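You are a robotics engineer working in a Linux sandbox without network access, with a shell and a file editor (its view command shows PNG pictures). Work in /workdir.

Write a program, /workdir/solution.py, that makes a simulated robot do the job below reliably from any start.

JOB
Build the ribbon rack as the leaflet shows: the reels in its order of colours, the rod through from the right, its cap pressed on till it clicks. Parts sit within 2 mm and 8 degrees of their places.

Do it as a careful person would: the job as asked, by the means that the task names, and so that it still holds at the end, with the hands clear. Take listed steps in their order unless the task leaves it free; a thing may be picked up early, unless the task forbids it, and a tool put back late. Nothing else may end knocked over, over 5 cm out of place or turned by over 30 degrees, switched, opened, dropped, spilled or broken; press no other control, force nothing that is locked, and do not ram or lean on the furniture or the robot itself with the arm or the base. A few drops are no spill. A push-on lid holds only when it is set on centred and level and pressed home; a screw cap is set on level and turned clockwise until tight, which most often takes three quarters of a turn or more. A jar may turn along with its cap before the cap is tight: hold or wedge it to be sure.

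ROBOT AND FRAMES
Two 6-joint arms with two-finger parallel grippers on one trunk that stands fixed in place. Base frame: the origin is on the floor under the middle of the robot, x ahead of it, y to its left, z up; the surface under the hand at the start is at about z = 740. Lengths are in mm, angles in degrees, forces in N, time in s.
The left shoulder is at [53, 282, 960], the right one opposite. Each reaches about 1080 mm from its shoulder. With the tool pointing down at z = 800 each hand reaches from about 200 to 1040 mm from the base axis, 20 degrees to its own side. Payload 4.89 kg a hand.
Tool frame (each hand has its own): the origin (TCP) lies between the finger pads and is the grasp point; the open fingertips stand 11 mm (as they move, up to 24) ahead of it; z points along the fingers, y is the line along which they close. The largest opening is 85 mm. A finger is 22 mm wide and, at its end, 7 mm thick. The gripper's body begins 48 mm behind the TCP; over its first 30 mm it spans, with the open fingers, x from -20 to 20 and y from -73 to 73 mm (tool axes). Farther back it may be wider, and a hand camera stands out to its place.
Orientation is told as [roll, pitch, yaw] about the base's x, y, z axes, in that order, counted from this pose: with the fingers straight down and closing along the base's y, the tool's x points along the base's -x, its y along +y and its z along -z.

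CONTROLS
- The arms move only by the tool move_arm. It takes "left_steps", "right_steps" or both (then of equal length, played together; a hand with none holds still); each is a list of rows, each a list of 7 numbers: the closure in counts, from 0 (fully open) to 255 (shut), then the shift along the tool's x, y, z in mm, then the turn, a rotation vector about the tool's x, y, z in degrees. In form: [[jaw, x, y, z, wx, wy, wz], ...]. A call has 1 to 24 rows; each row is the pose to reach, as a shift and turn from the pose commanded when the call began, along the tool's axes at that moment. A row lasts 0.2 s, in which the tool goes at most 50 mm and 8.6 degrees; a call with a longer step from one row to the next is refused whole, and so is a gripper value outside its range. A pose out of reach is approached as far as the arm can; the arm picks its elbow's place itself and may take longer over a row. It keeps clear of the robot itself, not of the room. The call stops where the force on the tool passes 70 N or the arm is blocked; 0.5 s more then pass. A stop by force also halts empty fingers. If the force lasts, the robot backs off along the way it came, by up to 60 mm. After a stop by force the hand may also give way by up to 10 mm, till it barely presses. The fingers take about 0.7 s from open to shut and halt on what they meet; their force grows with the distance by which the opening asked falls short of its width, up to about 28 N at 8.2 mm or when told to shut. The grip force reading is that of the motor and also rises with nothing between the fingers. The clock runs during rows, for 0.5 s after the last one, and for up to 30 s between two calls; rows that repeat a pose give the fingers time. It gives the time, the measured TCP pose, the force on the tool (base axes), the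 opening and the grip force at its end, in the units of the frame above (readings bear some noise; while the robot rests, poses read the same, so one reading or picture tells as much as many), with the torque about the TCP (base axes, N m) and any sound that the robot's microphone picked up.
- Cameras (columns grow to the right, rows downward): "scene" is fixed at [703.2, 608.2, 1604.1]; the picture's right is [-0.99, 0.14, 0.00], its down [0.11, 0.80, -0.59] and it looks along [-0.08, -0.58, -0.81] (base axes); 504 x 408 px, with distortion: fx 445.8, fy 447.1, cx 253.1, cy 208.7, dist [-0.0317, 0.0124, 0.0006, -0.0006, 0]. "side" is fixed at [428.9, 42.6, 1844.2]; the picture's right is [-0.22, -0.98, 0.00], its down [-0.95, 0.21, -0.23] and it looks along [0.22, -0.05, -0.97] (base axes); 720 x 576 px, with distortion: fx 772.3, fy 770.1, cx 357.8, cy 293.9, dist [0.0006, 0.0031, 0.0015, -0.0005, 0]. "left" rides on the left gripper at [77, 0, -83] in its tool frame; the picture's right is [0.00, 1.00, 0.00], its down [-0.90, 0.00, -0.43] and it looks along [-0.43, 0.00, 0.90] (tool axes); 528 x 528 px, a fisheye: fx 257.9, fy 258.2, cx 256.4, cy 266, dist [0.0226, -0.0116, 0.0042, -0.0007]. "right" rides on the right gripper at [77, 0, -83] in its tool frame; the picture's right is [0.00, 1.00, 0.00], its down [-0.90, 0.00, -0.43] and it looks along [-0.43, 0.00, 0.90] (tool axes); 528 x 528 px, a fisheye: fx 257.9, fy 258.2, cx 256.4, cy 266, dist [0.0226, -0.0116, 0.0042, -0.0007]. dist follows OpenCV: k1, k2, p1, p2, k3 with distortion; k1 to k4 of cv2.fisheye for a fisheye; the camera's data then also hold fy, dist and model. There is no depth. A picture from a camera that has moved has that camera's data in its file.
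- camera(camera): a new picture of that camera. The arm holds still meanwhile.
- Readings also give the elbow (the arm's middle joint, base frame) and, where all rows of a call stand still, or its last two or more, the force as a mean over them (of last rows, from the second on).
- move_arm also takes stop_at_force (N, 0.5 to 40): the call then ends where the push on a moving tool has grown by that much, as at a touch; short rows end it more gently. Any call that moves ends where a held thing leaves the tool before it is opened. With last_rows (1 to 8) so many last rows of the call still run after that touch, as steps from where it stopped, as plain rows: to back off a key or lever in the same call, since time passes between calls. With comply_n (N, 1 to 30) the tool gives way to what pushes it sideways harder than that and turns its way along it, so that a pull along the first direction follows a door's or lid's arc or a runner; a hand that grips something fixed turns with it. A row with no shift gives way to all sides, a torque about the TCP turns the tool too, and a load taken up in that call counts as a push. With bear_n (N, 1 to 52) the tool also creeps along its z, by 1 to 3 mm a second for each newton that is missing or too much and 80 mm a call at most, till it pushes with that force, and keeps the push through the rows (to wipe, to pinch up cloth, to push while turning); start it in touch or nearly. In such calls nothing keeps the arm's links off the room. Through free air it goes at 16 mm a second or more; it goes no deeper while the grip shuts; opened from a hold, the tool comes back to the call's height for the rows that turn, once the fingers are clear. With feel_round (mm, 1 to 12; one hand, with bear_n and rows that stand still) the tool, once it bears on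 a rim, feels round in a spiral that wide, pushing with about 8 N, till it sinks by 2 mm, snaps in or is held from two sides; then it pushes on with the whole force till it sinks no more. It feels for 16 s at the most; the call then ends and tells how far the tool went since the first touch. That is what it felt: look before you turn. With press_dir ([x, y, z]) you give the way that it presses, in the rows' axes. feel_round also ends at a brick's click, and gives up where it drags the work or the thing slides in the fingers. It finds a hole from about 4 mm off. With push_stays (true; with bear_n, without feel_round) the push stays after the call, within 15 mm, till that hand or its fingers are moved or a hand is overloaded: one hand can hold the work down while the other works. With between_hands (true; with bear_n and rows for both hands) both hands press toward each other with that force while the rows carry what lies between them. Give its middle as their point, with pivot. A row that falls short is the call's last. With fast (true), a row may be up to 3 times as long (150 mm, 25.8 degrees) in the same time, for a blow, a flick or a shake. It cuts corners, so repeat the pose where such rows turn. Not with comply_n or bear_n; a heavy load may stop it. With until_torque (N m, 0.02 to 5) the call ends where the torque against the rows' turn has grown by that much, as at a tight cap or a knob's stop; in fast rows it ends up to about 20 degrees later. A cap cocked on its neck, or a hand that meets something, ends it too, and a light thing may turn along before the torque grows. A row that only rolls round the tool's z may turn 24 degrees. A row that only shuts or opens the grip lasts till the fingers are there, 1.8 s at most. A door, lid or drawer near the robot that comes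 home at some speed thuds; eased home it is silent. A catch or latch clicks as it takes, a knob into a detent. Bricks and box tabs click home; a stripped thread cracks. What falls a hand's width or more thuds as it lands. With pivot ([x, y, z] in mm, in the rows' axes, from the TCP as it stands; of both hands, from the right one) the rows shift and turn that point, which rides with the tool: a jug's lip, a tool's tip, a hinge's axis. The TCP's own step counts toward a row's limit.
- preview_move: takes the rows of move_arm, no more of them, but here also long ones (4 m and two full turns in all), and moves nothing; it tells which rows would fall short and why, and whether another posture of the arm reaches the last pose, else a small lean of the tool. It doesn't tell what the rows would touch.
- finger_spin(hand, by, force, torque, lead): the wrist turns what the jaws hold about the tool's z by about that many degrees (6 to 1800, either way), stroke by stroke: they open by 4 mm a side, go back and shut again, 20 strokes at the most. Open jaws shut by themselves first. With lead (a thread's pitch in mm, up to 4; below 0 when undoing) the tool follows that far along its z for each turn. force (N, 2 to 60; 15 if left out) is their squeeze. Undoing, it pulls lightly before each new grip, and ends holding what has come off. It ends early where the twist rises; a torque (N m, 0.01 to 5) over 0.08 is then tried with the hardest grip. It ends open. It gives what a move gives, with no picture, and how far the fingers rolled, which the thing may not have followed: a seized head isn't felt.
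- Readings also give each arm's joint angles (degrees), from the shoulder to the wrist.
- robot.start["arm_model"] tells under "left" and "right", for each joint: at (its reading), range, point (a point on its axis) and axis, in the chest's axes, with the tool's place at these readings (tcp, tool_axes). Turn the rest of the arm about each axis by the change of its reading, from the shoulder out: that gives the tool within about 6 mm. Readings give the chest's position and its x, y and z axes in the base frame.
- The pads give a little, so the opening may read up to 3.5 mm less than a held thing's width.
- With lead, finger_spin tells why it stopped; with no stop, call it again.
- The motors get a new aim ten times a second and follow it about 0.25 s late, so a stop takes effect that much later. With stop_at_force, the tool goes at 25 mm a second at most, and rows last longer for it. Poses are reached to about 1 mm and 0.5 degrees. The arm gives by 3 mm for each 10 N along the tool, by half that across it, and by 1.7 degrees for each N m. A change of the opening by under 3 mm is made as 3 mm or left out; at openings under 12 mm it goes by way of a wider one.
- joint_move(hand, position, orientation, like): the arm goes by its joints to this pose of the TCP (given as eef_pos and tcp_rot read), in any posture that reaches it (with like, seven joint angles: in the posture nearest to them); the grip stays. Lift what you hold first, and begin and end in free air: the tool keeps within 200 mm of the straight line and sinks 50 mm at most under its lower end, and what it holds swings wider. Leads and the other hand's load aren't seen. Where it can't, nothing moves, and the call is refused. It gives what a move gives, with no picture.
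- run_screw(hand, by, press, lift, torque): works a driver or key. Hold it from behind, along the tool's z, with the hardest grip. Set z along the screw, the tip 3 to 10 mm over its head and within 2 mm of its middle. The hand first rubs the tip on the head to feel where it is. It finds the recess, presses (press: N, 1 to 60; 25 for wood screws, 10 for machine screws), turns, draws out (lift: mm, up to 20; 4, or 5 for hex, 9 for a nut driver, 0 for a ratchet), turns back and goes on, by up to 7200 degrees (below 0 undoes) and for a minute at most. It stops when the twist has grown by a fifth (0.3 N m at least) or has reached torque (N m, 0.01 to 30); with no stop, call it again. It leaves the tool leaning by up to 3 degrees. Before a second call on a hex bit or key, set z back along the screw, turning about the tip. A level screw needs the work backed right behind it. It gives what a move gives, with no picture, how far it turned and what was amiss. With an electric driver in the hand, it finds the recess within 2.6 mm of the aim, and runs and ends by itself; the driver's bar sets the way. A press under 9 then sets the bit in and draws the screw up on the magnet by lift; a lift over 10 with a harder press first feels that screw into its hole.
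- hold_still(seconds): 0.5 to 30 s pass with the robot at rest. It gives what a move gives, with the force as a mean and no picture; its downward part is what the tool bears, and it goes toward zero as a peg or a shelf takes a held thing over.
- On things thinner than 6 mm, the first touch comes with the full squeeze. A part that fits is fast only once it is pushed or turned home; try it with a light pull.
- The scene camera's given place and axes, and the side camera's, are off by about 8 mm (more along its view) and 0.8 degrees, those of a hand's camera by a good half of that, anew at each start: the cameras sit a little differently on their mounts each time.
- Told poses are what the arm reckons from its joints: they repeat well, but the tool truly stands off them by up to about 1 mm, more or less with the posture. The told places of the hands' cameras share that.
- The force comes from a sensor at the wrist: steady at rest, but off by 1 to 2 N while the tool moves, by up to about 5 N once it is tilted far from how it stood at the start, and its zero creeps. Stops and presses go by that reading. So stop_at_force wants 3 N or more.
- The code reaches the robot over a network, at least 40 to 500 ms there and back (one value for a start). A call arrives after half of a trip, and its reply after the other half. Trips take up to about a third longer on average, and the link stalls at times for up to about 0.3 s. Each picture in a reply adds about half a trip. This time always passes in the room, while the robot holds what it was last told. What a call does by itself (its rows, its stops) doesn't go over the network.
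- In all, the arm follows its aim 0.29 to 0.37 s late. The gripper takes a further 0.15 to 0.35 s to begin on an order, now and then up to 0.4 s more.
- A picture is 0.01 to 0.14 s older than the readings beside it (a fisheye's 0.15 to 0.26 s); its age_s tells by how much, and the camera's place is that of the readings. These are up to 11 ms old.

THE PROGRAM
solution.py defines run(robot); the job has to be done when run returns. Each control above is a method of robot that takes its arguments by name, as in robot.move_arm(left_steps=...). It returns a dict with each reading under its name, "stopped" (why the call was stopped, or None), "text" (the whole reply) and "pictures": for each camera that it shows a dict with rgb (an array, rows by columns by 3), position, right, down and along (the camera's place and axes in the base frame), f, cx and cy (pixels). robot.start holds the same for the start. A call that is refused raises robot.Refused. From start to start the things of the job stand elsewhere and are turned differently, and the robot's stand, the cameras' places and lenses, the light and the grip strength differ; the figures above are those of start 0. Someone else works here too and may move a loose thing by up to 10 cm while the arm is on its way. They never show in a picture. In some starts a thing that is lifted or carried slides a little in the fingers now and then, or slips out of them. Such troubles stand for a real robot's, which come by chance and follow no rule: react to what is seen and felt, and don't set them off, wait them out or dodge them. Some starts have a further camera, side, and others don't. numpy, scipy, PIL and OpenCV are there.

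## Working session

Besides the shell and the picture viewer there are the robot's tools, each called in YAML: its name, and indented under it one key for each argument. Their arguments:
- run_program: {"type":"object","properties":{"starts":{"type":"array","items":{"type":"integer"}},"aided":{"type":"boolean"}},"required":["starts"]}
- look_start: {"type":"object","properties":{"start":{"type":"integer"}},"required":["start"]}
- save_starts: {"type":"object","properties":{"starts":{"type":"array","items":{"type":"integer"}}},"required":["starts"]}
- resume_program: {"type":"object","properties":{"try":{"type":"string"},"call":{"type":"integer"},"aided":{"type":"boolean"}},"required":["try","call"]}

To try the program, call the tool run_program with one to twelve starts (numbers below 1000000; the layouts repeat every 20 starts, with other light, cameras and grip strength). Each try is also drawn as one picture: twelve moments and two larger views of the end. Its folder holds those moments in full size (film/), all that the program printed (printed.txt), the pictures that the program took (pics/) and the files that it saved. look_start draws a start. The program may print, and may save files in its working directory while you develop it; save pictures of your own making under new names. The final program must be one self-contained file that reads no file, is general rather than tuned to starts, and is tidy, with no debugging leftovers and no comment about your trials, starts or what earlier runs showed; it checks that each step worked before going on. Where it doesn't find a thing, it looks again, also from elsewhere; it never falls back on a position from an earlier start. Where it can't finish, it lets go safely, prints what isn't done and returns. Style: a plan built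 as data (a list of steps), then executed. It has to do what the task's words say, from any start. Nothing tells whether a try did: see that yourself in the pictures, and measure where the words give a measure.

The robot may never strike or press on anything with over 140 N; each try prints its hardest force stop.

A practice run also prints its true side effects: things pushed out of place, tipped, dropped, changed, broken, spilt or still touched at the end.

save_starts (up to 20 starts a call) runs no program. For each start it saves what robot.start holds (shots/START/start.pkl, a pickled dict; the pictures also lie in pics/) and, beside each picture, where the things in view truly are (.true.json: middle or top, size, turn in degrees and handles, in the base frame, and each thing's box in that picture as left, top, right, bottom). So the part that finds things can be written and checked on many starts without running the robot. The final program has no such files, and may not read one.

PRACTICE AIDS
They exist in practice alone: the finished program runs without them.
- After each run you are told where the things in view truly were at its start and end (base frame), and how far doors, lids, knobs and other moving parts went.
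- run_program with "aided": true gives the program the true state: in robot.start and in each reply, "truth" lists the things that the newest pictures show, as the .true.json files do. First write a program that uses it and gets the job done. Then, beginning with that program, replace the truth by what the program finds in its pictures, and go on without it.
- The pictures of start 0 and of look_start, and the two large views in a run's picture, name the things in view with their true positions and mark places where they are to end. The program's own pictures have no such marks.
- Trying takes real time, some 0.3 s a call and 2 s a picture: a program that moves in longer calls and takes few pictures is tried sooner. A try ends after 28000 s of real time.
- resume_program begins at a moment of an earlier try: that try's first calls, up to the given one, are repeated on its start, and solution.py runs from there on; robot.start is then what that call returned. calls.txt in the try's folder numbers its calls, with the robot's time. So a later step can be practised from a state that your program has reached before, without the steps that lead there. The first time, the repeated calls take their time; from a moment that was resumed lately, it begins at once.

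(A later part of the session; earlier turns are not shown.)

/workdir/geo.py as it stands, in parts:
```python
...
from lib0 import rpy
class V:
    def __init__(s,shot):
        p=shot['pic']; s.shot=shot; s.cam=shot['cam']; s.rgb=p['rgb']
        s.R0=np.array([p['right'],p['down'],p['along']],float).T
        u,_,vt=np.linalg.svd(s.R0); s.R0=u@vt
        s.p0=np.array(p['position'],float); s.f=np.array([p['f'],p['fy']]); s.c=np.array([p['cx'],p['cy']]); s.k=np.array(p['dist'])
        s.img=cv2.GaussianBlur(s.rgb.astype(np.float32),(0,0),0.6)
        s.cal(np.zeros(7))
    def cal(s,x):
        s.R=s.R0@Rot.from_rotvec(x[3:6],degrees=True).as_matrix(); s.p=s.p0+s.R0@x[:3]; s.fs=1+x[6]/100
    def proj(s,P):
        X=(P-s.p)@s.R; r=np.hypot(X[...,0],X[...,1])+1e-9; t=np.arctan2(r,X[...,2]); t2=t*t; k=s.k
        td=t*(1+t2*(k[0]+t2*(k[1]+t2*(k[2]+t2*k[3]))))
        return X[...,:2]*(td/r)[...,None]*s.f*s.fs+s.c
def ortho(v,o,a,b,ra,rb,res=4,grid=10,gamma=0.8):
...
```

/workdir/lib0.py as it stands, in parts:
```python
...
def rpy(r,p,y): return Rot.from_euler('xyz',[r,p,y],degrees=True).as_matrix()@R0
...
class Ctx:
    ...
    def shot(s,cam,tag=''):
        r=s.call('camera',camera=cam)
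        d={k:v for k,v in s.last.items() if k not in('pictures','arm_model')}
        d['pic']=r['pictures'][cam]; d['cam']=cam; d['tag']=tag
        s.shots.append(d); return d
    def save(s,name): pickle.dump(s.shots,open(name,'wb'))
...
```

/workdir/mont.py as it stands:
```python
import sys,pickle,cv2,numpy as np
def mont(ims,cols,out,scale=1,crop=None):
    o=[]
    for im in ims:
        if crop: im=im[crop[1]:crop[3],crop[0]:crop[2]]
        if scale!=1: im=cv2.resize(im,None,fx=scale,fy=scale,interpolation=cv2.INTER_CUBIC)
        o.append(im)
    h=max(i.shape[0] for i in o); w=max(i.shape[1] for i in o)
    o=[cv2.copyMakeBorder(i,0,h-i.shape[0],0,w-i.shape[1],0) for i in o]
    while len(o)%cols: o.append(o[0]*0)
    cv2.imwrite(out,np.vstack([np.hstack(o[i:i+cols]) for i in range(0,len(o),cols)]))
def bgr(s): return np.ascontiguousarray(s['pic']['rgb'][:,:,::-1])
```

View /workdir/v/a.png

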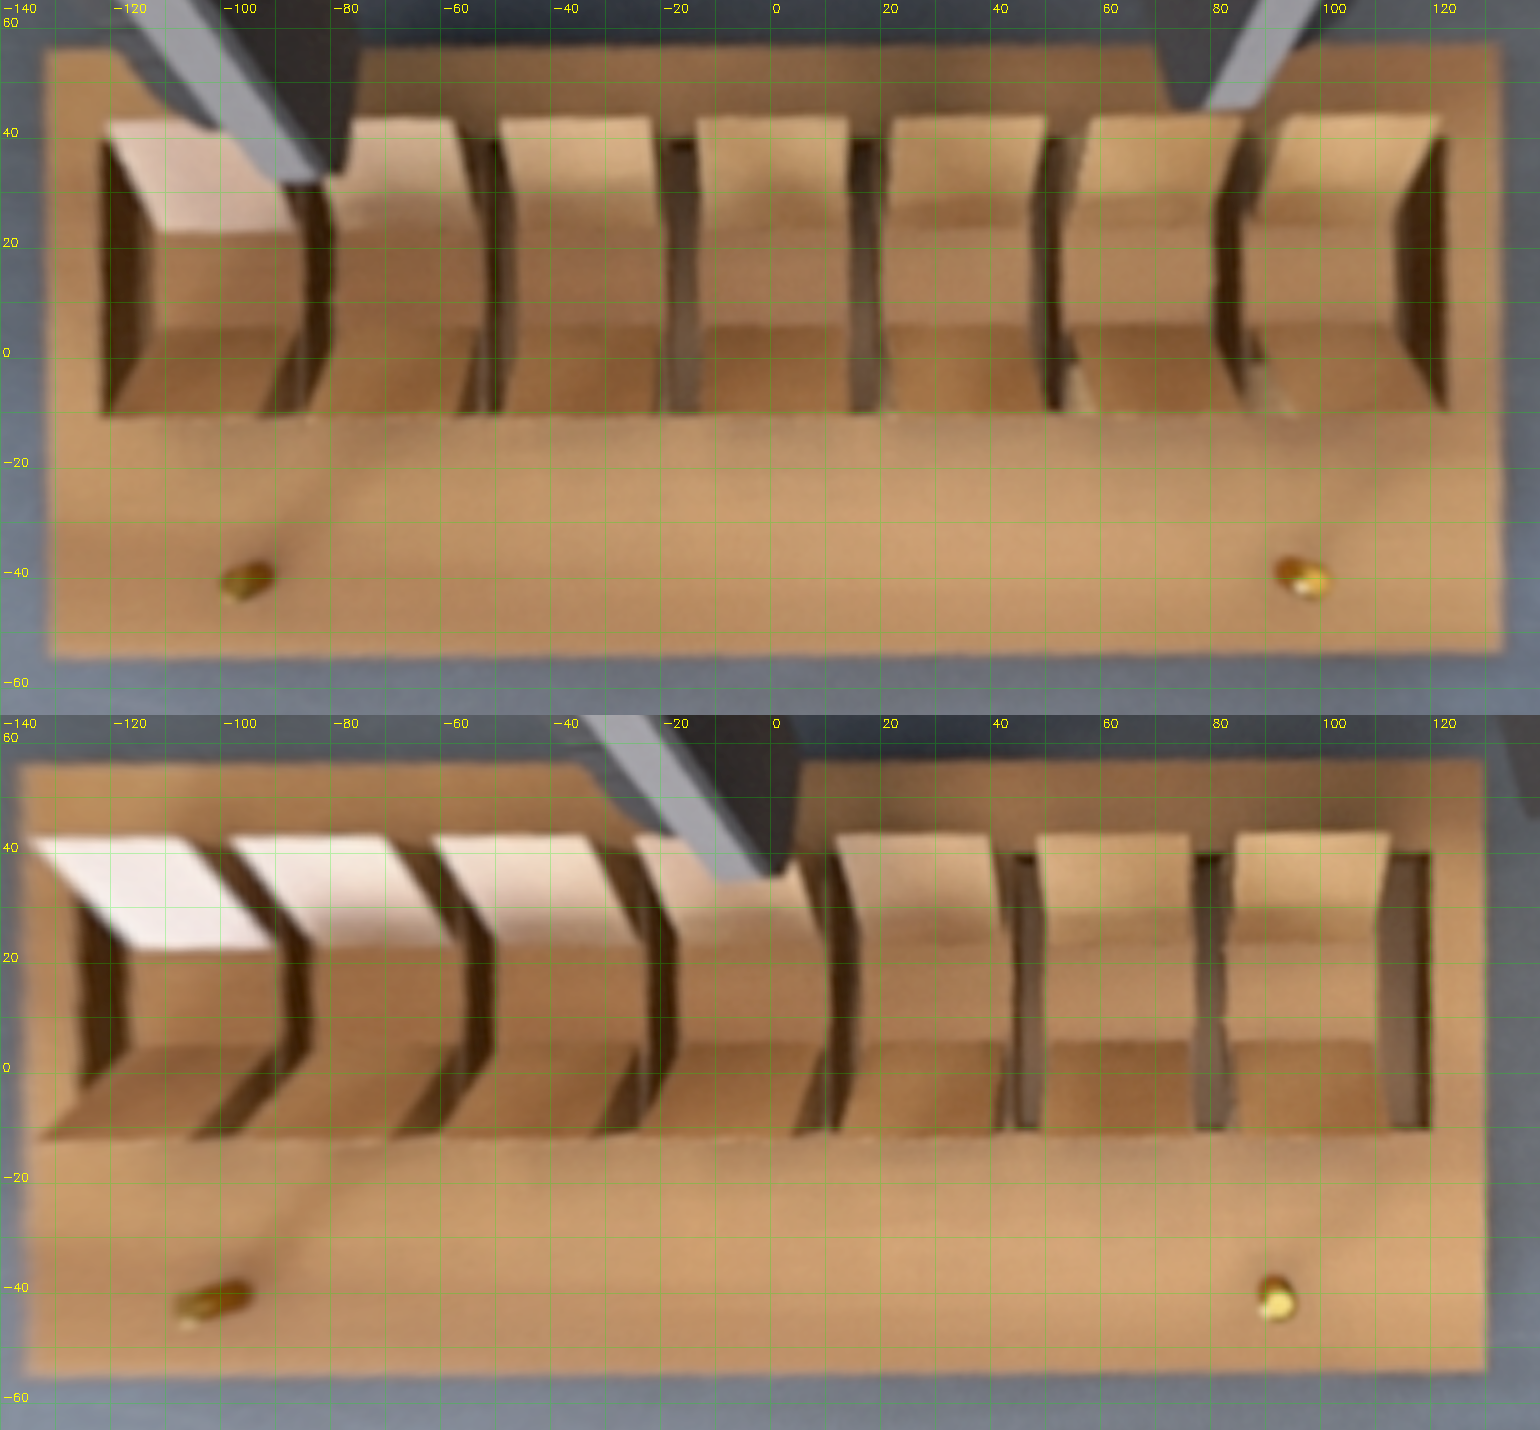

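```bash
cd /workdir; mkdir -p src; cat > src/10_geometry.py <<'EOF'
# --------------------------------------------------------------------------
# Poses (4 x 4 matrices, mm and degrees)
# --------------------------------------------------------------------------
X, Y, Z = np.eye(3)


def pose(at=(0, 0, 0), axes=None):
    out = np.eye(4)
    out[:3, 3] = at
    if axes is not None:
        out[:3, :3] = axes
    return out


def turn(axis, degrees):
    return pose(axes=rotation(np.asarray(axis, float) * degrees))


def rotation(vector):
    return cv2.Rodrigues(np.radians(np.asarray(vector, float)))[0]


def rotation_vector(axes):
    return Rotation.from_matrix(axes[:3, :3]).as_rotvec(degrees=True)


def inverse(T):
    return pose(-T[:3, :3].T @ T[:3, 3], T[:3, :3].T)


def place(T, points):
    return np.asarray(points, float) @ T[:3, :3].T + T[:3, 3]


def shifted(T, by):
    return pose(by) @ T


def nudged(T, step, about=(0, 0, 0)):
    """T shifted by step[:3] and turned by step[3:] about a point, in its own axes."""
    axes = rotation(step[3:6])
    return T @ pose(step[:3] + about - axes @ about, axes)


def between(A, B, share):
    spin = rotation_vector(A[:3, :3].T @ B[:3, :3])
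    return pose(A[:3, 3] + share * (B[:3, 3] - A[:3, 3]), A[:3, :3] @ rotation(share * spin))


def gap(A, B):
    """Distance and angle between two poses."""
    cosine = (np.sum(A[:3, :3] * B[:3, :3]) - 1) / 2
    return norm(A[:3, 3] - B[:3, 3]), np.degrees(np.arccos(np.clip(cosine, -1, 1)))


def unit(v):
    return v / (norm(v, axis=-1, keepdims=True) + 1e-12)


def heading(T):
    return np.degrees(np.arctan2(T[1, 0], T[0, 0]))


def wrap(degrees):
    return (degrees + 180) % 360 - 180


def on_table(x, y, yaw, height=0.0):
    return pose((x, y, TABLE + height)) @ turn(Z, yaw)


# --------------------------------------------------------------------------
# Shapes: convex solids for hiding and collisions, sampled edges for fitting
# --------------------------------------------------------------------------
ALONG_X = pose(axes=np.array([Y, Z, X]).T)


def arc(radius, centre=(0, 0), start=0, end=360, step=10):
    a = np.radians(np.arange(start, end + (end - start < 360), step))
    return np.c_[np.cos(a), np.sin(a)] * radius + centre


def rectangle(x0, x1, y0, y1):
    return np.array([(x0, y0), (x1, y0), (x1, y1), (x0, y1)], float)


class Shape:
    def __init__(self, spacing=3.0):
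        self.spacing, self.solids, self.rows, self.faces = spacing, [], [], []

    def edge(self, a, b, n1, n2, sharp=True):
        a, b = np.array(a, float), np.array(b, float)
        count = max(1, int(norm(b - a) / self.spacing + 0.41))
        for share in (np.arange(count) + 0.5) / count:
            self.rows.append([*(a + share * (b - a)), *unit(b - a), *n1, *n2, sharp])

    def mark(self, outline, z, up=1, frame=pose()):
        """A closed line on a flat face: the rim of a hole or a printed ring."""
        ring = place(frame, np.c_[outline, np.full(len(outline), z)])
        normal = frame[:3, 2] * up
        for a, b in zip(ring, np.roll(ring, -1, 0)):
            self.edge(a, b, normal, normal)
        return self

    def prism(self, outline, z0, z1, frame=pose(), rims=(True, True), ribs=True):
        """A convex outline (counter-clockwise), drawn out along the frame's z."""
        low, high = (place(frame, np.c_[outline, np.full(len(outline), z)]) for z in (z0, z1))
        up = frame[:3, 2]
        sides = unit(np.cross(np.roll(low, -1, 0) - low, up))
        normals = np.vstack([sides, -up, up])
        offsets = np.r_[np.sum(sides * low, 1), -up @ low[0], up @ high[0]]
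        corners = np.vstack([low, high])
        middle = corners.mean(0)
        self.solids.append((normals, offsets, middle, norm(corners - middle, axis=1).max()))
        self.faces.append(corners)
        for i, side in enumerate(sides):
            j = (i + 1) % len(sides)
            if rims[0]:
                self.edge(low[i], low[j], side, -up)
            if rims[1]:
                self.edge(high[i], high[j], side, up)
            if ribs:
                self.edge(low[i], high[i], sides[i - 1], side, sides[i - 1] @ side < 0.8)
        return self

    def box(self, x0, x1, y0, y1, z0, z1, **options):
        return self.prism(rectangle(x0, x1, y0, y1), z0, z1, **options)

    def done(self):
        rows = np.array(self.rows)
        self.points, self.tangents, self.n1, self.n2 = (rows[:, i:i + 3] for i in (0, 3, 6, 9))
        self.sharp = rows[:, 12] > 0
        self.corners = np.vstack(self.faces)
        self.middle = (self.corners.min(0) + self.corners.max(0)) / 2
        self.radius = norm(self.corners - self.middle, axis=1).max()
        return self

    def distance(self, points):
        """Least distance of each point from the solids (below 0 inside)."""
        return np.min([(points @ n.T - d).max(-1) for n, d, _, _ in self.solids], 0)

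    def hides(self, points, eye, grown=-0.15):
        """Which points have a solid between them and the eye."""
        hidden = np.zeros(len(points), bool)
        rays = eye - points
        length = norm(rays, axis=1) + 1e-9
        for normals, offsets, middle, radius in self.solids:
            near = np.flatnonzero(norm(np.cross(middle - points, rays), axis=1) < (radius + 3) * length)
            if len(near):
                speed = rays[near] @ normals.T
                at = (offsets + grown - points[near] @ normals.T) / np.where(speed == 0, 1e-12, speed)
                enter = np.where(speed < 0, at, 0).max(1)
                leave = np.where(speed >= 0, at, 1).min(1)
                hidden[near] |= enter < leave
        return hidden

    def outline(self, eye):
        """Indices of the edge samples that show from the eye."""
        rays = unit(eye - self.points)
        f1, f2 = np.sum(rays * self.n1, 1), np.sum(rays * self.n2, 1)
        shown = np.flatnonzero(np.where(self.sharp, np.maximum(f1, f2) > 0.12, f1 * f2 < 0))
        return shown[~self.hides(self.points[shown], eye)]
EOF
cat > dev.py <<'EOF'
import numpy as np, cv2, pickle, sys, time
from numpy.linalg import norm
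from scipy.spatial.transform import Rotation
from scipy.ndimage import map_coordinates
from mont import mont
from geo import V, ortho
from lib0 import rpy
TABLE=740.0
exec(open('/workdir/src/10_geometry.py').read())
np.set_printoptions(precision=2,suppress=True,linewidth=160)
def tip(w): return np.interp(w,[0,13,35,53,70,85],[24,24.3,23.3,20.7,16.5,11])
def grip(w):
    s=Shape(6); t=tip(w)
    for g in (1,-1):
        a,b=sorted((g*w/2,g*(w/2+7))); s.box(-11,11,a,b,t-38,t)
        a,b=sorted((g*w/2,g*(w/2+14))); s.box(-9,9,a,b,t-44,t-7)
        a,b=sorted((g*max(w/2-20,2),g*75)); s.box(-20,20,a,b,-100,t-37)
    s.box(-20,20,-40,40,-100,-46)
    return s.done()
def measure(v,uv,n,r):
    k=np.arange(-r-1,r+1.01,0.5); t=np.c_[-n[:,1],n[:,0]]
    prof=0
    for o in (-1,0,1):
        q=(uv[:,None]+k[None,:,None]*n[:,None]+o*t[:,None]).astype(np.float32)
        prof=prof+cv2.remap(v.img,q[...,0],q[...,1],cv2.INTER_CUBIC)/3
    g=norm(prof[:,2:]-prof[:,:-2],axis=2); k=k[1:-1]
    pk=(g[:,1:-1]>=g[:,:-2])&(g[:,1:-1]>=g[:,2:])
    sc=g[:,1:-1]*pk*np.exp(-.5*(k[1:-1]/(r*.7))**2); i=sc.argmax(1)+1; a=np.arange(len(g))
    l,m,h=g[a,i-1],g[a,i],g[a,i+1]
    return k[i]+.5*(l-h)/(2*(l-2*m+h)-1e-9), m*(sc.max(1)>0)
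def visible(v,shape,T,others=()):
    Ti=inverse(T); idx=shape.outline(place(Ti,v.p)); P=place(T,shape.points[idx])
    tool=pose(v.shot[v.cam+'_eef_pos'],rpy(*v.shot[v.cam+'_tcp_rot'])); ti=inverse(tool)
    ok=~grip(v.shot[v.cam+'_width']).hides(place(ti,P),place(ti,v.p),2.0)
    for sh,To in others:
        o=inverse(To); ok&=~sh.hides(place(o,P),place(o,v.p),0.3)
    uv=v.proj(P); ok&=(norm(uv-v.c,axis=1)<235)&(uv.min(1)>8)&(uv.max(1)<520)
    return idx[ok]
def bundle(build,x0,views,sig=None,ranges=(8,6,4,3,2,2,1.5,1.5),verbose=True):
    """build(x)->(list of (shape,T), {cam:cal7})"""
    x=np.array(x0,float); sig=np.full(len(x),10.) if sig is None else np.array(sig,float)
    def setup(x):
        things,cal=build(x)
        for i,v in enumerate(views): v.cal(cal[i] if isinstance(cal,list) else cal[v.cam])
        return things
    for r in ranges:
        things=setup(x); obs=[]
        for vi,v in enumerate(views):
            for ti,(sh,T) in enumerate(things):
                idx=visible(v,sh,T,[t for j,t in enumerate(things) if j!=ti])
                if len(idx)==0: continue
                P=place(T,sh.points[idx]); uv=v.proj(P); t=v.proj(P+sh.tangents[idx]@T[:3,:3].T*.1)-uv
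                n=unit(np.c_[-t[:,1],t[:,0]]); off,g=measure(v,uv,n,r)
                w=np.clip((g-3)/15,0,1)*(norm(t,axis=1)>.03)
                obs.append((vi,ti,idx,uv+n*off[:,None],n,w))
        def res(x):
            th=setup(x)
            return np.concatenate([np.sum((views[vi].proj(place(th[ti][1],th[ti][0].points[idx]))-q)*n,1) for vi,ti,idx,q,n,w in obs])
        r0=res(x); W=np.concatenate([o[5] for o in obs])
        J=np.array([(res(x+1e-4*e)-r0)/1e-4 for e in np.eye(len(x))]).T
        J[np.abs(J)>1e3]=0
        d=np.zeros(len(x))
        for it in range(8):
            e=r0+J@d; w=W/(1+(e/(r/5))**2)**2/.3**2
            H=J.T@(J*w[:,None])+np.diag(1/sig**2); d=-np.linalg.solve(H,J.T@(w*r0)+(x-x0)/sig**2)
        x+=d
    e=res(x)
    if verbose: print('n',len(e),'med',np.median(np.abs(e[W>.3])),'inl',np.mean(np.abs(e[W>.3])<.7))
    return x,np.sqrt(np.diag(np.linalg.inv(H)))
def draw(v,things,scale=3,crop=None):
    im=cv2.resize(v.rgb[:,:,::-1],None,fx=scale,fy=scale,interpolation=cv2.INTER_CUBIC); lo=[1e9,1e9];hi=[0,0]
    for ti,(sh,T) in enumerate(things):
        idx=visible(v,sh,T,[t for j,t in enumerate(things) if j!=ti])
        for p in (v.proj(place(T,sh.points[idx]))+.5)*scale-.5:
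            cv2.circle(im,tuple(int(round(a*4)) for a in p),4,(0,255,0),-1,cv2.LINE_AA,2); lo=np.minimum(lo,p);hi=np.maximum(hi,p)
    if crop: return im[crop[1]*scale:crop[3]*scale,crop[0]*scale:crop[2]*scale]
    if hi[0]==0: return im[:10,:10]
    lo=np.maximum(lo-25,0).astype(int);hi=(hi+25).astype(int)
    return im[lo[1]:hi[1],lo[0]:hi[0]]
EOF
cat > fit_base.py <<'EOF'
from dev import *
S=pickle.load(open('runs/003_start0/e.pkl','rb'))
views=[V(S[i]) for i in (0,1,2,3,4,5,6,7,8,16,17)]
names='H pitch slot cs0 cs1 v0 sl wl wi wo wt L W pu pv ph pr'.split()
g0=[18,32,6,109,118.5,14,24.5,12,8,24,36,127,53,90,-38,30,3]
def base(g):
    H,pitch,slot,c0,c1,v0,sl,wl,wi,wo,wt,L,W,pu,pv,ph,pr=g
    s=Shape(4); s.box(-L,L,-W,W,0,H,rims=(False,True),ribs=False)
    for i in range(6):
        u=(i-2.5)*pitch; s.mark(rectangle(u-slot/2,u+slot/2,v0-sl,v0+sl),H)
    s.mark(rectangle(c0,c1,v0-sl,v0+sl),H); s.mark(rectangle(-c1,-c0,v0-sl,v0+sl),H)
    for i in range(7):
        u=(i-3)*pitch
        s.prism(np.array([(v0+wi,H),(v0+wo,H),(v0+wo,wt)]),u-wl,u+wl,ALONG_X)
        s.prism(np.array([(v0-wo,H),(v0-wi,H),(v0-wo,wt)]),u-wl,u+wl,ALONG_X)
    for k in(1,-1): s.prism(arc(pr,(k*pu,pv),step=30),H,ph,rims=(False,True))
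    return s.done()
def reel(r=27,lab=11,hole=5.5):
    s=Shape(); s.prism(arc(r),-11,11,rims=(False,True),ribs=False); s.mark(arc(lab,step=20),11); s.mark(arc(hole,step=30),11); return s.done()
RP=[(822,-187),(722,-221)]
def build(x):
    th=[(base(x[10:27]),on_table(*x[7:10]))]
    rl=reel(*x[31:34])
    th+=[(rl,on_table(*x[27+2*i:29+2*i],0,11)) for i in range(2)]
    return th,{'right':x[:7]}
if __name__=='__main__':
    x0=np.r_[np.zeros(7),714,-28,-94,g0,np.ravel(RP),27,11,5.5]
    sig=np.r_[5,5,5,.6,.6,.6,.01,1,1,1,np.full(17,.01),1,1,1,1,.01,.01,.01]
    x,_=bundle(build,x0,views,sig,ranges=(12,10,8,6,4)); print(x[:10])
    sig=np.r_[5,5,5,.6,.6,.6,1,1,1,1,np.full(17,2),1,1,1,1,1,1,1]
    x,sd=bundle(build,x,views,sig,ranges=(4,3,3,2,2,1.5,1.5)); print(x[:10],sd[:10]); print({n:round(a,2) for n,a in zip(names,x[10:27].tolist())},x[27:])
    np.save('xb.npy',x)
    th,_=build(x); mont([draw(views[i],th[:1],3)[:700,:800] for i in (2,4,7,9)],2,'v/a.png')
EOF
time python3 fit_base.py
```

```text
n 8033 med 0.6382936599993689 inl 0.535216872264226
[  0.7   -1.15   4.13   0.14  -0.05   0.19   0.02 712.99 -27.92 -93.99]
n 7822 med 0.2601079363692343 inl 0.8284124946512623
[  0.53  -1.24   3.77   0.02   0.     0.29   0.12 713.88 -28.   -94.07] [0.03 0.04 0.07 0.01 0.01 0.01 0.03 0.01 0.01 0.01]
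{'H': 19.6, 'pitch': 31.7, 'slot': 5.14, 'cs0': 108.31, 'cs1': 117.55, 'v0': 13.09, 'sl': 24.17, 'wl': 12.21, 'wi': 8.25, 'wo': 23.9, 'wt': 35.24, 'L': 126.92, 'W': 53.22, 'pu': 89.8, 'pv': -39.27, 'ph': 27.85, 'pr': 2.81} [ 819.98 -187.24  721.33 -220.86   27.21   11.34    5.58]
real	0m9.582s
user	0m10.849s
sys	0m0.125s
```

View /workdir/v/a.png

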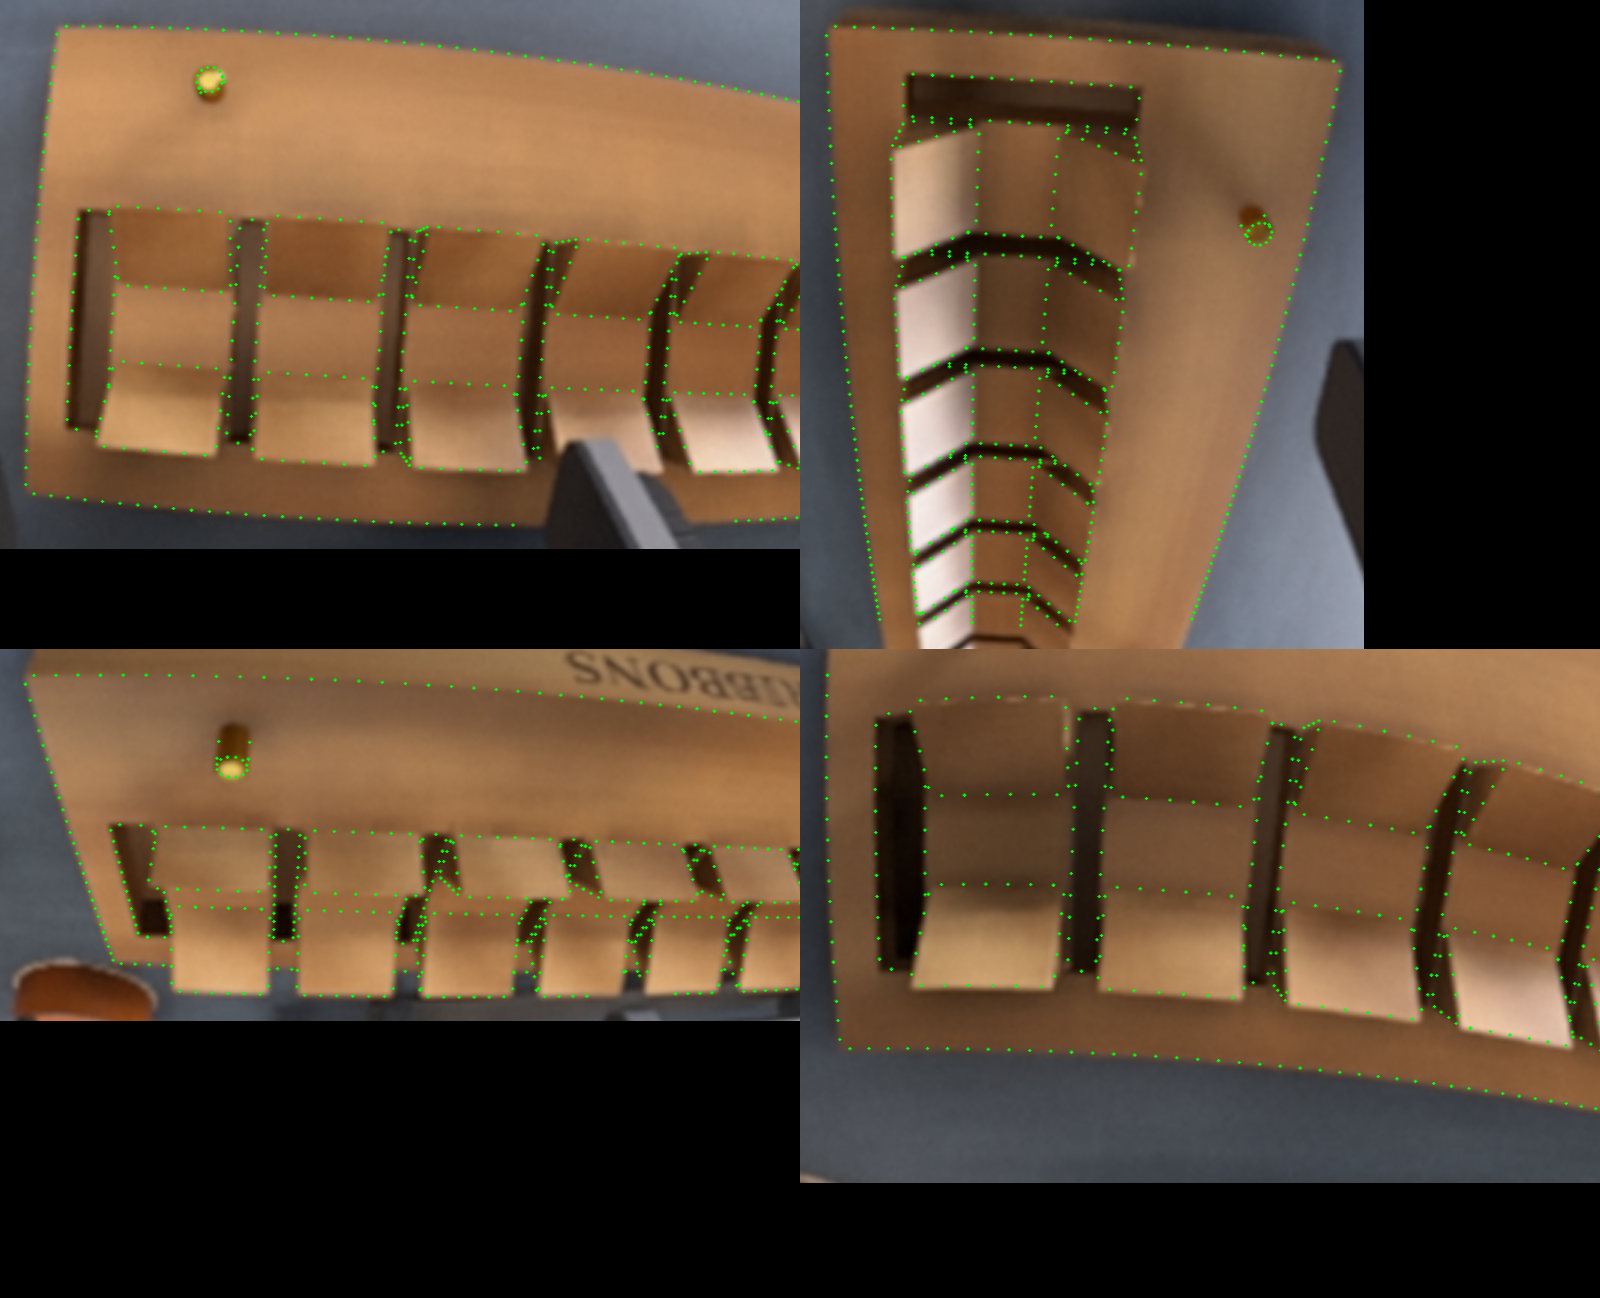

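```bash
cd /workdir; sed -i 's|s.img=cv2.GaussianBlur(s.rgb.astype(np.float32),(0,0),0.6)|s.img=cv2.GaussianBlur((s.rgb.astype(np.float32)/255)**GAMMA,(0,0),0.6)|; s|^class V:|GAMMA=2.2\nclass V:|' geo.py
python3 - <<'EOF'
import re
s=open('/workdir/dev.py').read()
s=s.replace("""    g=norm(prof[:,2:]-prof[:,:-2],axis=2); k=k[1:-1]
""","""    g=norm(prof[:,2:]-prof[:,:-2],axis=2); k=k[1:-1]
    q=255*np.maximum(prof,0)**(1/geo.GAMMA); gg=norm(q[:,2:]-q[:,:-2],axis=2)
""").replace("sc=g[:,1:-1]*pk","sc=gg[:,1:-1]*pk").replace("-1e-9), m*(sc","-1e-9), gg[a,i]*(sc").replace("from geo import V","import geo\nfrom geo import V")
open('/workdir/dev.py','w').write(s)
EOF
cat > fit2.py <<'EOF'
from fit_base import *
x=np.load('xb.npy'); nv=len(views)
def b2(x):
    th,c=build(x[:34]); return th,[x[:7]+np.r_[x[34+3*i:37+3*i],0,0,0,0] for i in range(nv)]
x=np.r_[x,np.zeros(3*nv)]; x[25]=30
sig=np.r_[5,5,5,.6,.6,.6,1,1,1,1,np.full(17,2),1,1,1,1,1,1,1,np.full(3*nv,.3)]
x,sd=bundle(b2,x,views,sig,ranges=(3,2,2,1.5,1.5)); print(x[:10]); print({n:round(a,2) for n,a in zip(names,x[10:27].tolist())},x[27:34]); print(x[34:].reshape(-1,3).T)
np.save('xb2.npy',x)
cal=x[:7]
o=[]
vs=[V(s) for s in S]
for v in vs: v.cal(cal)
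o.append(ortho(vs[16],[825,-20,765],-Y,X,(-150,150),(-35,35),5))
o.append(ortho(vs[17],[825,-20,765],-Y,X,(-150,150),(-35,35),5))
o.append(ortho(vs[18],[825,-20,765],-Y,X,(-150,150),(-35,35),5))
o.append(ortho(vs[12],[520,-10,750],-Y,X,(-130,130),(-45,45),5))
mont(o,1,'v/a.png')
EOF
time python3 fit2.py
```

```text
n 7844 med 0.15060877008055806 inl 0.8840621403912543
[  0.47  -0.76   3.79   0.12   0.04   0.38  -0.09 713.87 -27.91 -94.14]
{'H': 20.01, 'pitch': 31.73, 'slot': 5.81, 'cs0': 108.17, 'cs1': 117.92, 'v0': 13.12, 'sl': 24.4, 'wl': 11.88, 'wi': 8.41, 'wo': 23.8, 'wt': 35.56, 'L': 126.83, 'W': 52.98, 'pu': 89.54, 'pv': -39.45, 'ph': 29.91, 'pr': 2.66} [ 820.52 -187.67  721.24 -221.28   27.05   11.09    6.07]
[[-0.17  0.15 -0.02  0.18 -0.25 -0.08  0.24 -0.14  0.1  -0.03  0.01]
 [ 0.15 -0.01 -0.4   0.   -0.04  0.03  0.    0.27  0.47 -0.52  0.05]
 [-0.04 -0.08  0.15  0.12 -0.3  -0.15  0.2   0.32 -0.05 -0.2   0.03]]
real	0m6.566s
user	0m7.082s
sys	0m0.252s
```

View /workdir/v/a.png

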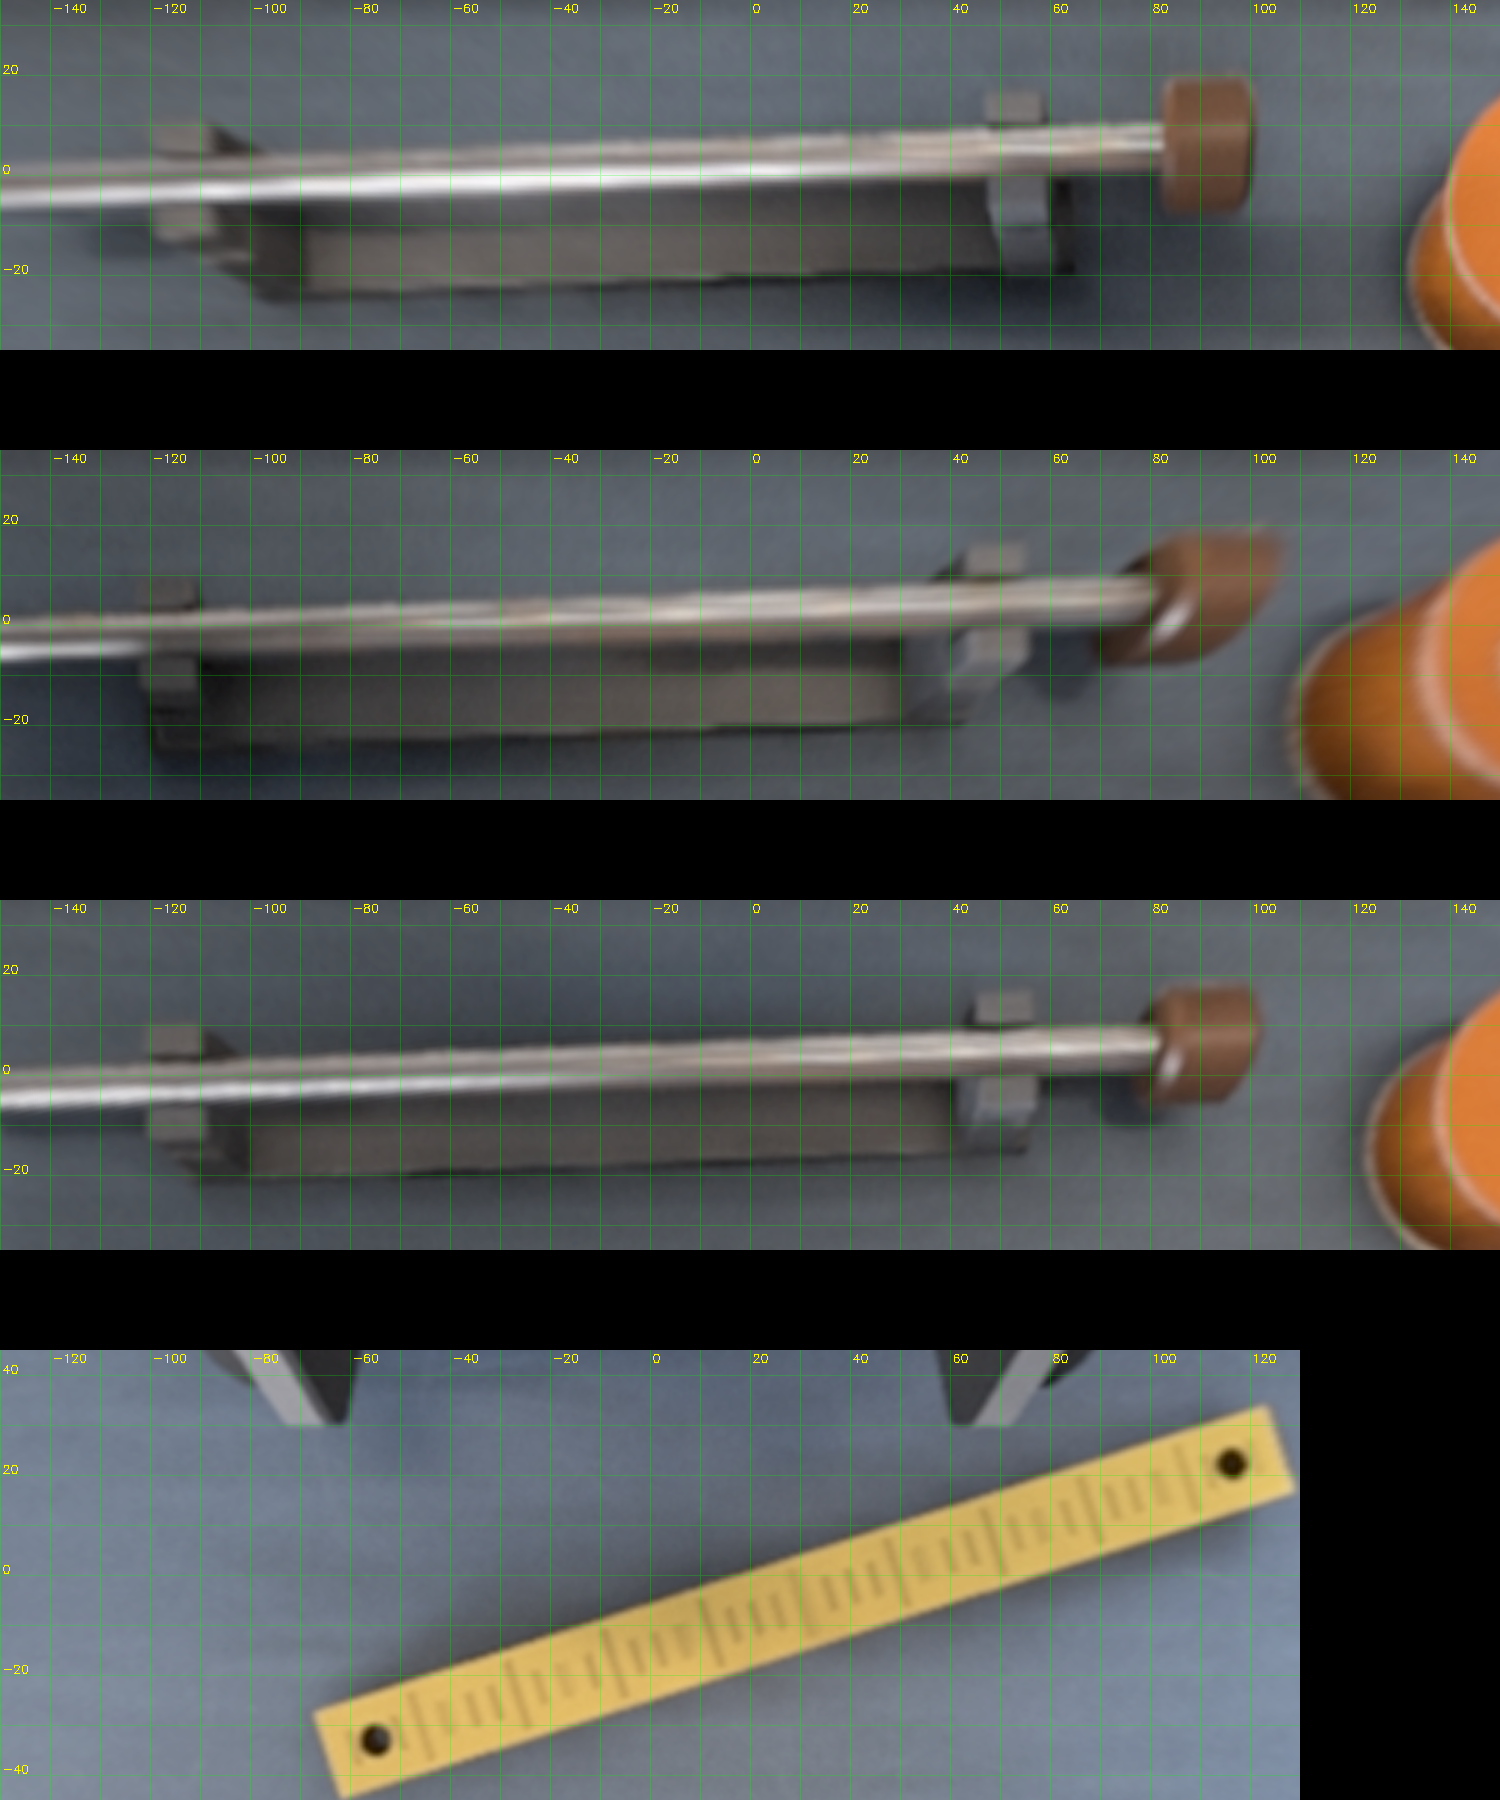

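```bash
cd /workdir; cat > fit3.py <<'EOF'
from fit_base import *
cal=np.load('xb2.npy')[:7]
def go(name,ids,build,x0,sig,names,freecal=False,ranges=(6,5,4,3,2,2,1.5,1.5)):
    vs=[V(S[i]) for i in ids]; n=len(x0); nv=len(vs)
    def b(x): return build(x[:n]),[x[n:n+7]+np.r_[x[n+7+3*i:n+10+3*i],0,0,0,0] for i in range(nv)]
    x,sd=bundle(b,np.r_[x0,cal*(not freecal),np.zeros(3*nv)],vs,np.r_[sig,[4,4,4,.5,.5,.5,.1] if freecal else np.full(7,.01),np.full(3*nv,.25)],ranges)
    print(name,{k:round(a,2) for k,a in zip(names.split(),x[:n].tolist())}, x[n:n+7] if freecal else '')
    return [draw(v,b(x)[0],3) for v in vs]
def rod(x):
    s=Shape(); L,r,kl,kr,tl=x[4:9]
    s.prism(arc(r),-L+tl,0,ALONG_X,rims=(False,False)); s.prism(arc(kr),0,kl,ALONG_X); s.prism(arc(1.5),-L,-L+tl,ALONG_X,rims=(True,False),ribs=False)
    t=Shape(); u0,sl,sw,sh,fu,fl,fi,fo,fh=x[9:18]
    t.box(u0-sl,u0+sl,-sw,sw,-x[3],sh-x[3])
    for a in(1,-1):
        for b in(1,-1): t.box(u0+a*fu-fl,u0+a*fu+fl,*sorted((b*fi,b*fo)),sh-x[3],fh-x[3],rims=(False,True))
    T=on_table(*x[:4]); return [(s.done(),T),(t.done(),T)]
o=go('rod',(16,17,18,19,6,5),rod,[829,-101,-87.7,27,255,4,17,12,6,-115,86,11,4,81,6,5,11,28],np.full(18,2.),'x y yaw z L r kl kr tl u0 sl sw sh fu fl fi fo fh')
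def ruler(x):
    s=Shape(); L,W,H,hu,hr=x[3:]; s.box(-L,L,-W,W,0,H)
    for k in(1,-1): s.mark(arc(hr,(k*hu,0),step=30),H)
    return [(s.done(),on_table(*x[:3]))]
o2=go('ruler',(12,13,10,11),ruler,[514.5,-41,-72.2,100,9,10,90,3],np.full(8,2.),'x y yaw L W H hu hr')
def cap(x):
    s=Shape(); s.prism(arc(x[2]),0,x[3],rims=(True,False)); s.prism(arc(x[4]),x[3],x[5],rims=(False,True),ribs=False); return [(s.done(),on_table(*x[:2],0))]
o3=go('cap',(9,10,11,7,4),cap,[615,-179,11,20,10,22],[5,5,2,2,2,2],'x y r h r2 h2',ranges=(14,10,8,6,4,3,2,2,1.5))
def plate(t,h,hz,hr,w=24):
    s=Shape(); s.prism(np.vstack([[(-w,0),(w,0)],arc(w,(0,h-w),0,180)]),-t/2,t/2,ALONG_X)
    for k in(1,-1): s.mark(arc(hr,(0,hz),step=30),k*t/2,k,ALONG_X)
    return s.done()
def holder(x):
    L,W,H,pu,pv,dz,dr,cz,cr,dh,ch=x[3:]; T=on_table(*x[:3])
    s=Shape(4).box(-L,L,-W,W,0,H).done(); d=plate(5,dh,dz,dr); c=plate(9,ch,cz,cr)
    return [(s,T)]+[(c if (i,j) in((1,1),(2,-1)) else d,T@pose(((i-1.5)*pu,j*pv,5))) for i in range(4) for j in(1,-1)]
o4=go('holder',(20,21,22,23),holder,[718,283,-77,92,75,15,46,45,42,4.5,42,4.5,66,78],[.4,.4,.4,4,4,3,.1,.1,3,1,3,1,.3,.3],'x y yaw L W H pu pv dz dr cz cr dh ch',True,(10,8,6,5,4,3,2,2,1.5))
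mont([o[0][:200,:800],o[1][:200,-800:],cv2.resize(o3[0],None,fx=1.5,fy=1.5),cv2.resize(o3[2],None,fx=1.3,fy=1.3)],2,'v/b.png')
a=cv2.imread('v/b.png'); mont([o4[2],o4[3]],2,'v/a.png'); b=cv2.imread('v/a.png'); mont([a,b],1,'v/a.png')
EOF
time python3 fit3.py
```

```text
n 1868 med 0.2824221754623789 inl 0.71078114912847
rod {'x': 834.54, 'y': -102.48, 'yaw': -87.96, 'z': 19.75, 'L': 253.53, 'r': 3.17, 'kl': 15.92, 'kr': 11.09, 'tl': 6.0, 'u0': -115.9, 'sl': 85.21, 'sw': 11.31, 'sh': 0.14, 'fu': 85.32, 'fl': 5.79, 'fi': 3.64, 'fo': 11.93, 'fh': 19.89} 
n 658 med 0.06272013301073898 inl 0.9923780487804879
ruler {'x': 514.64, 'y': -40.63, 'yaw': -72.1, 'L': 100.0, 'W': 9.0, 'H': 10.15, 'hu': 89.96, 'hr': 3.5} 
n 307 med 0.1403537375306163 inl 0.9097744360902256
cap {'x': 613.85, 'y': -179.44, 'r': 11.2, 'h': 20.0, 'r2': 9.04, 'h2': 21.48} 
n 2147 med 0.14746927166875617 inl 0.8920521945432978
holder {'x': 718.7, 'y': 282.66, 'yaw': -76.64, 'L': 89.94, 'W': 79.91, 'H': 14.96, 'pu': 45.96, 'pv': 44.96, 'dz': 41.88, 'dr': 4.78, 'cz': 41.79, 'cr': 4.74, 'dh': 65.83, 'ch': 77.87} [ 0.19  1.75 -1.14  0.01  0.35  0.39  0.  ]
real	0m21.083s
user	0m22.899s
sys	0m0.204s
```

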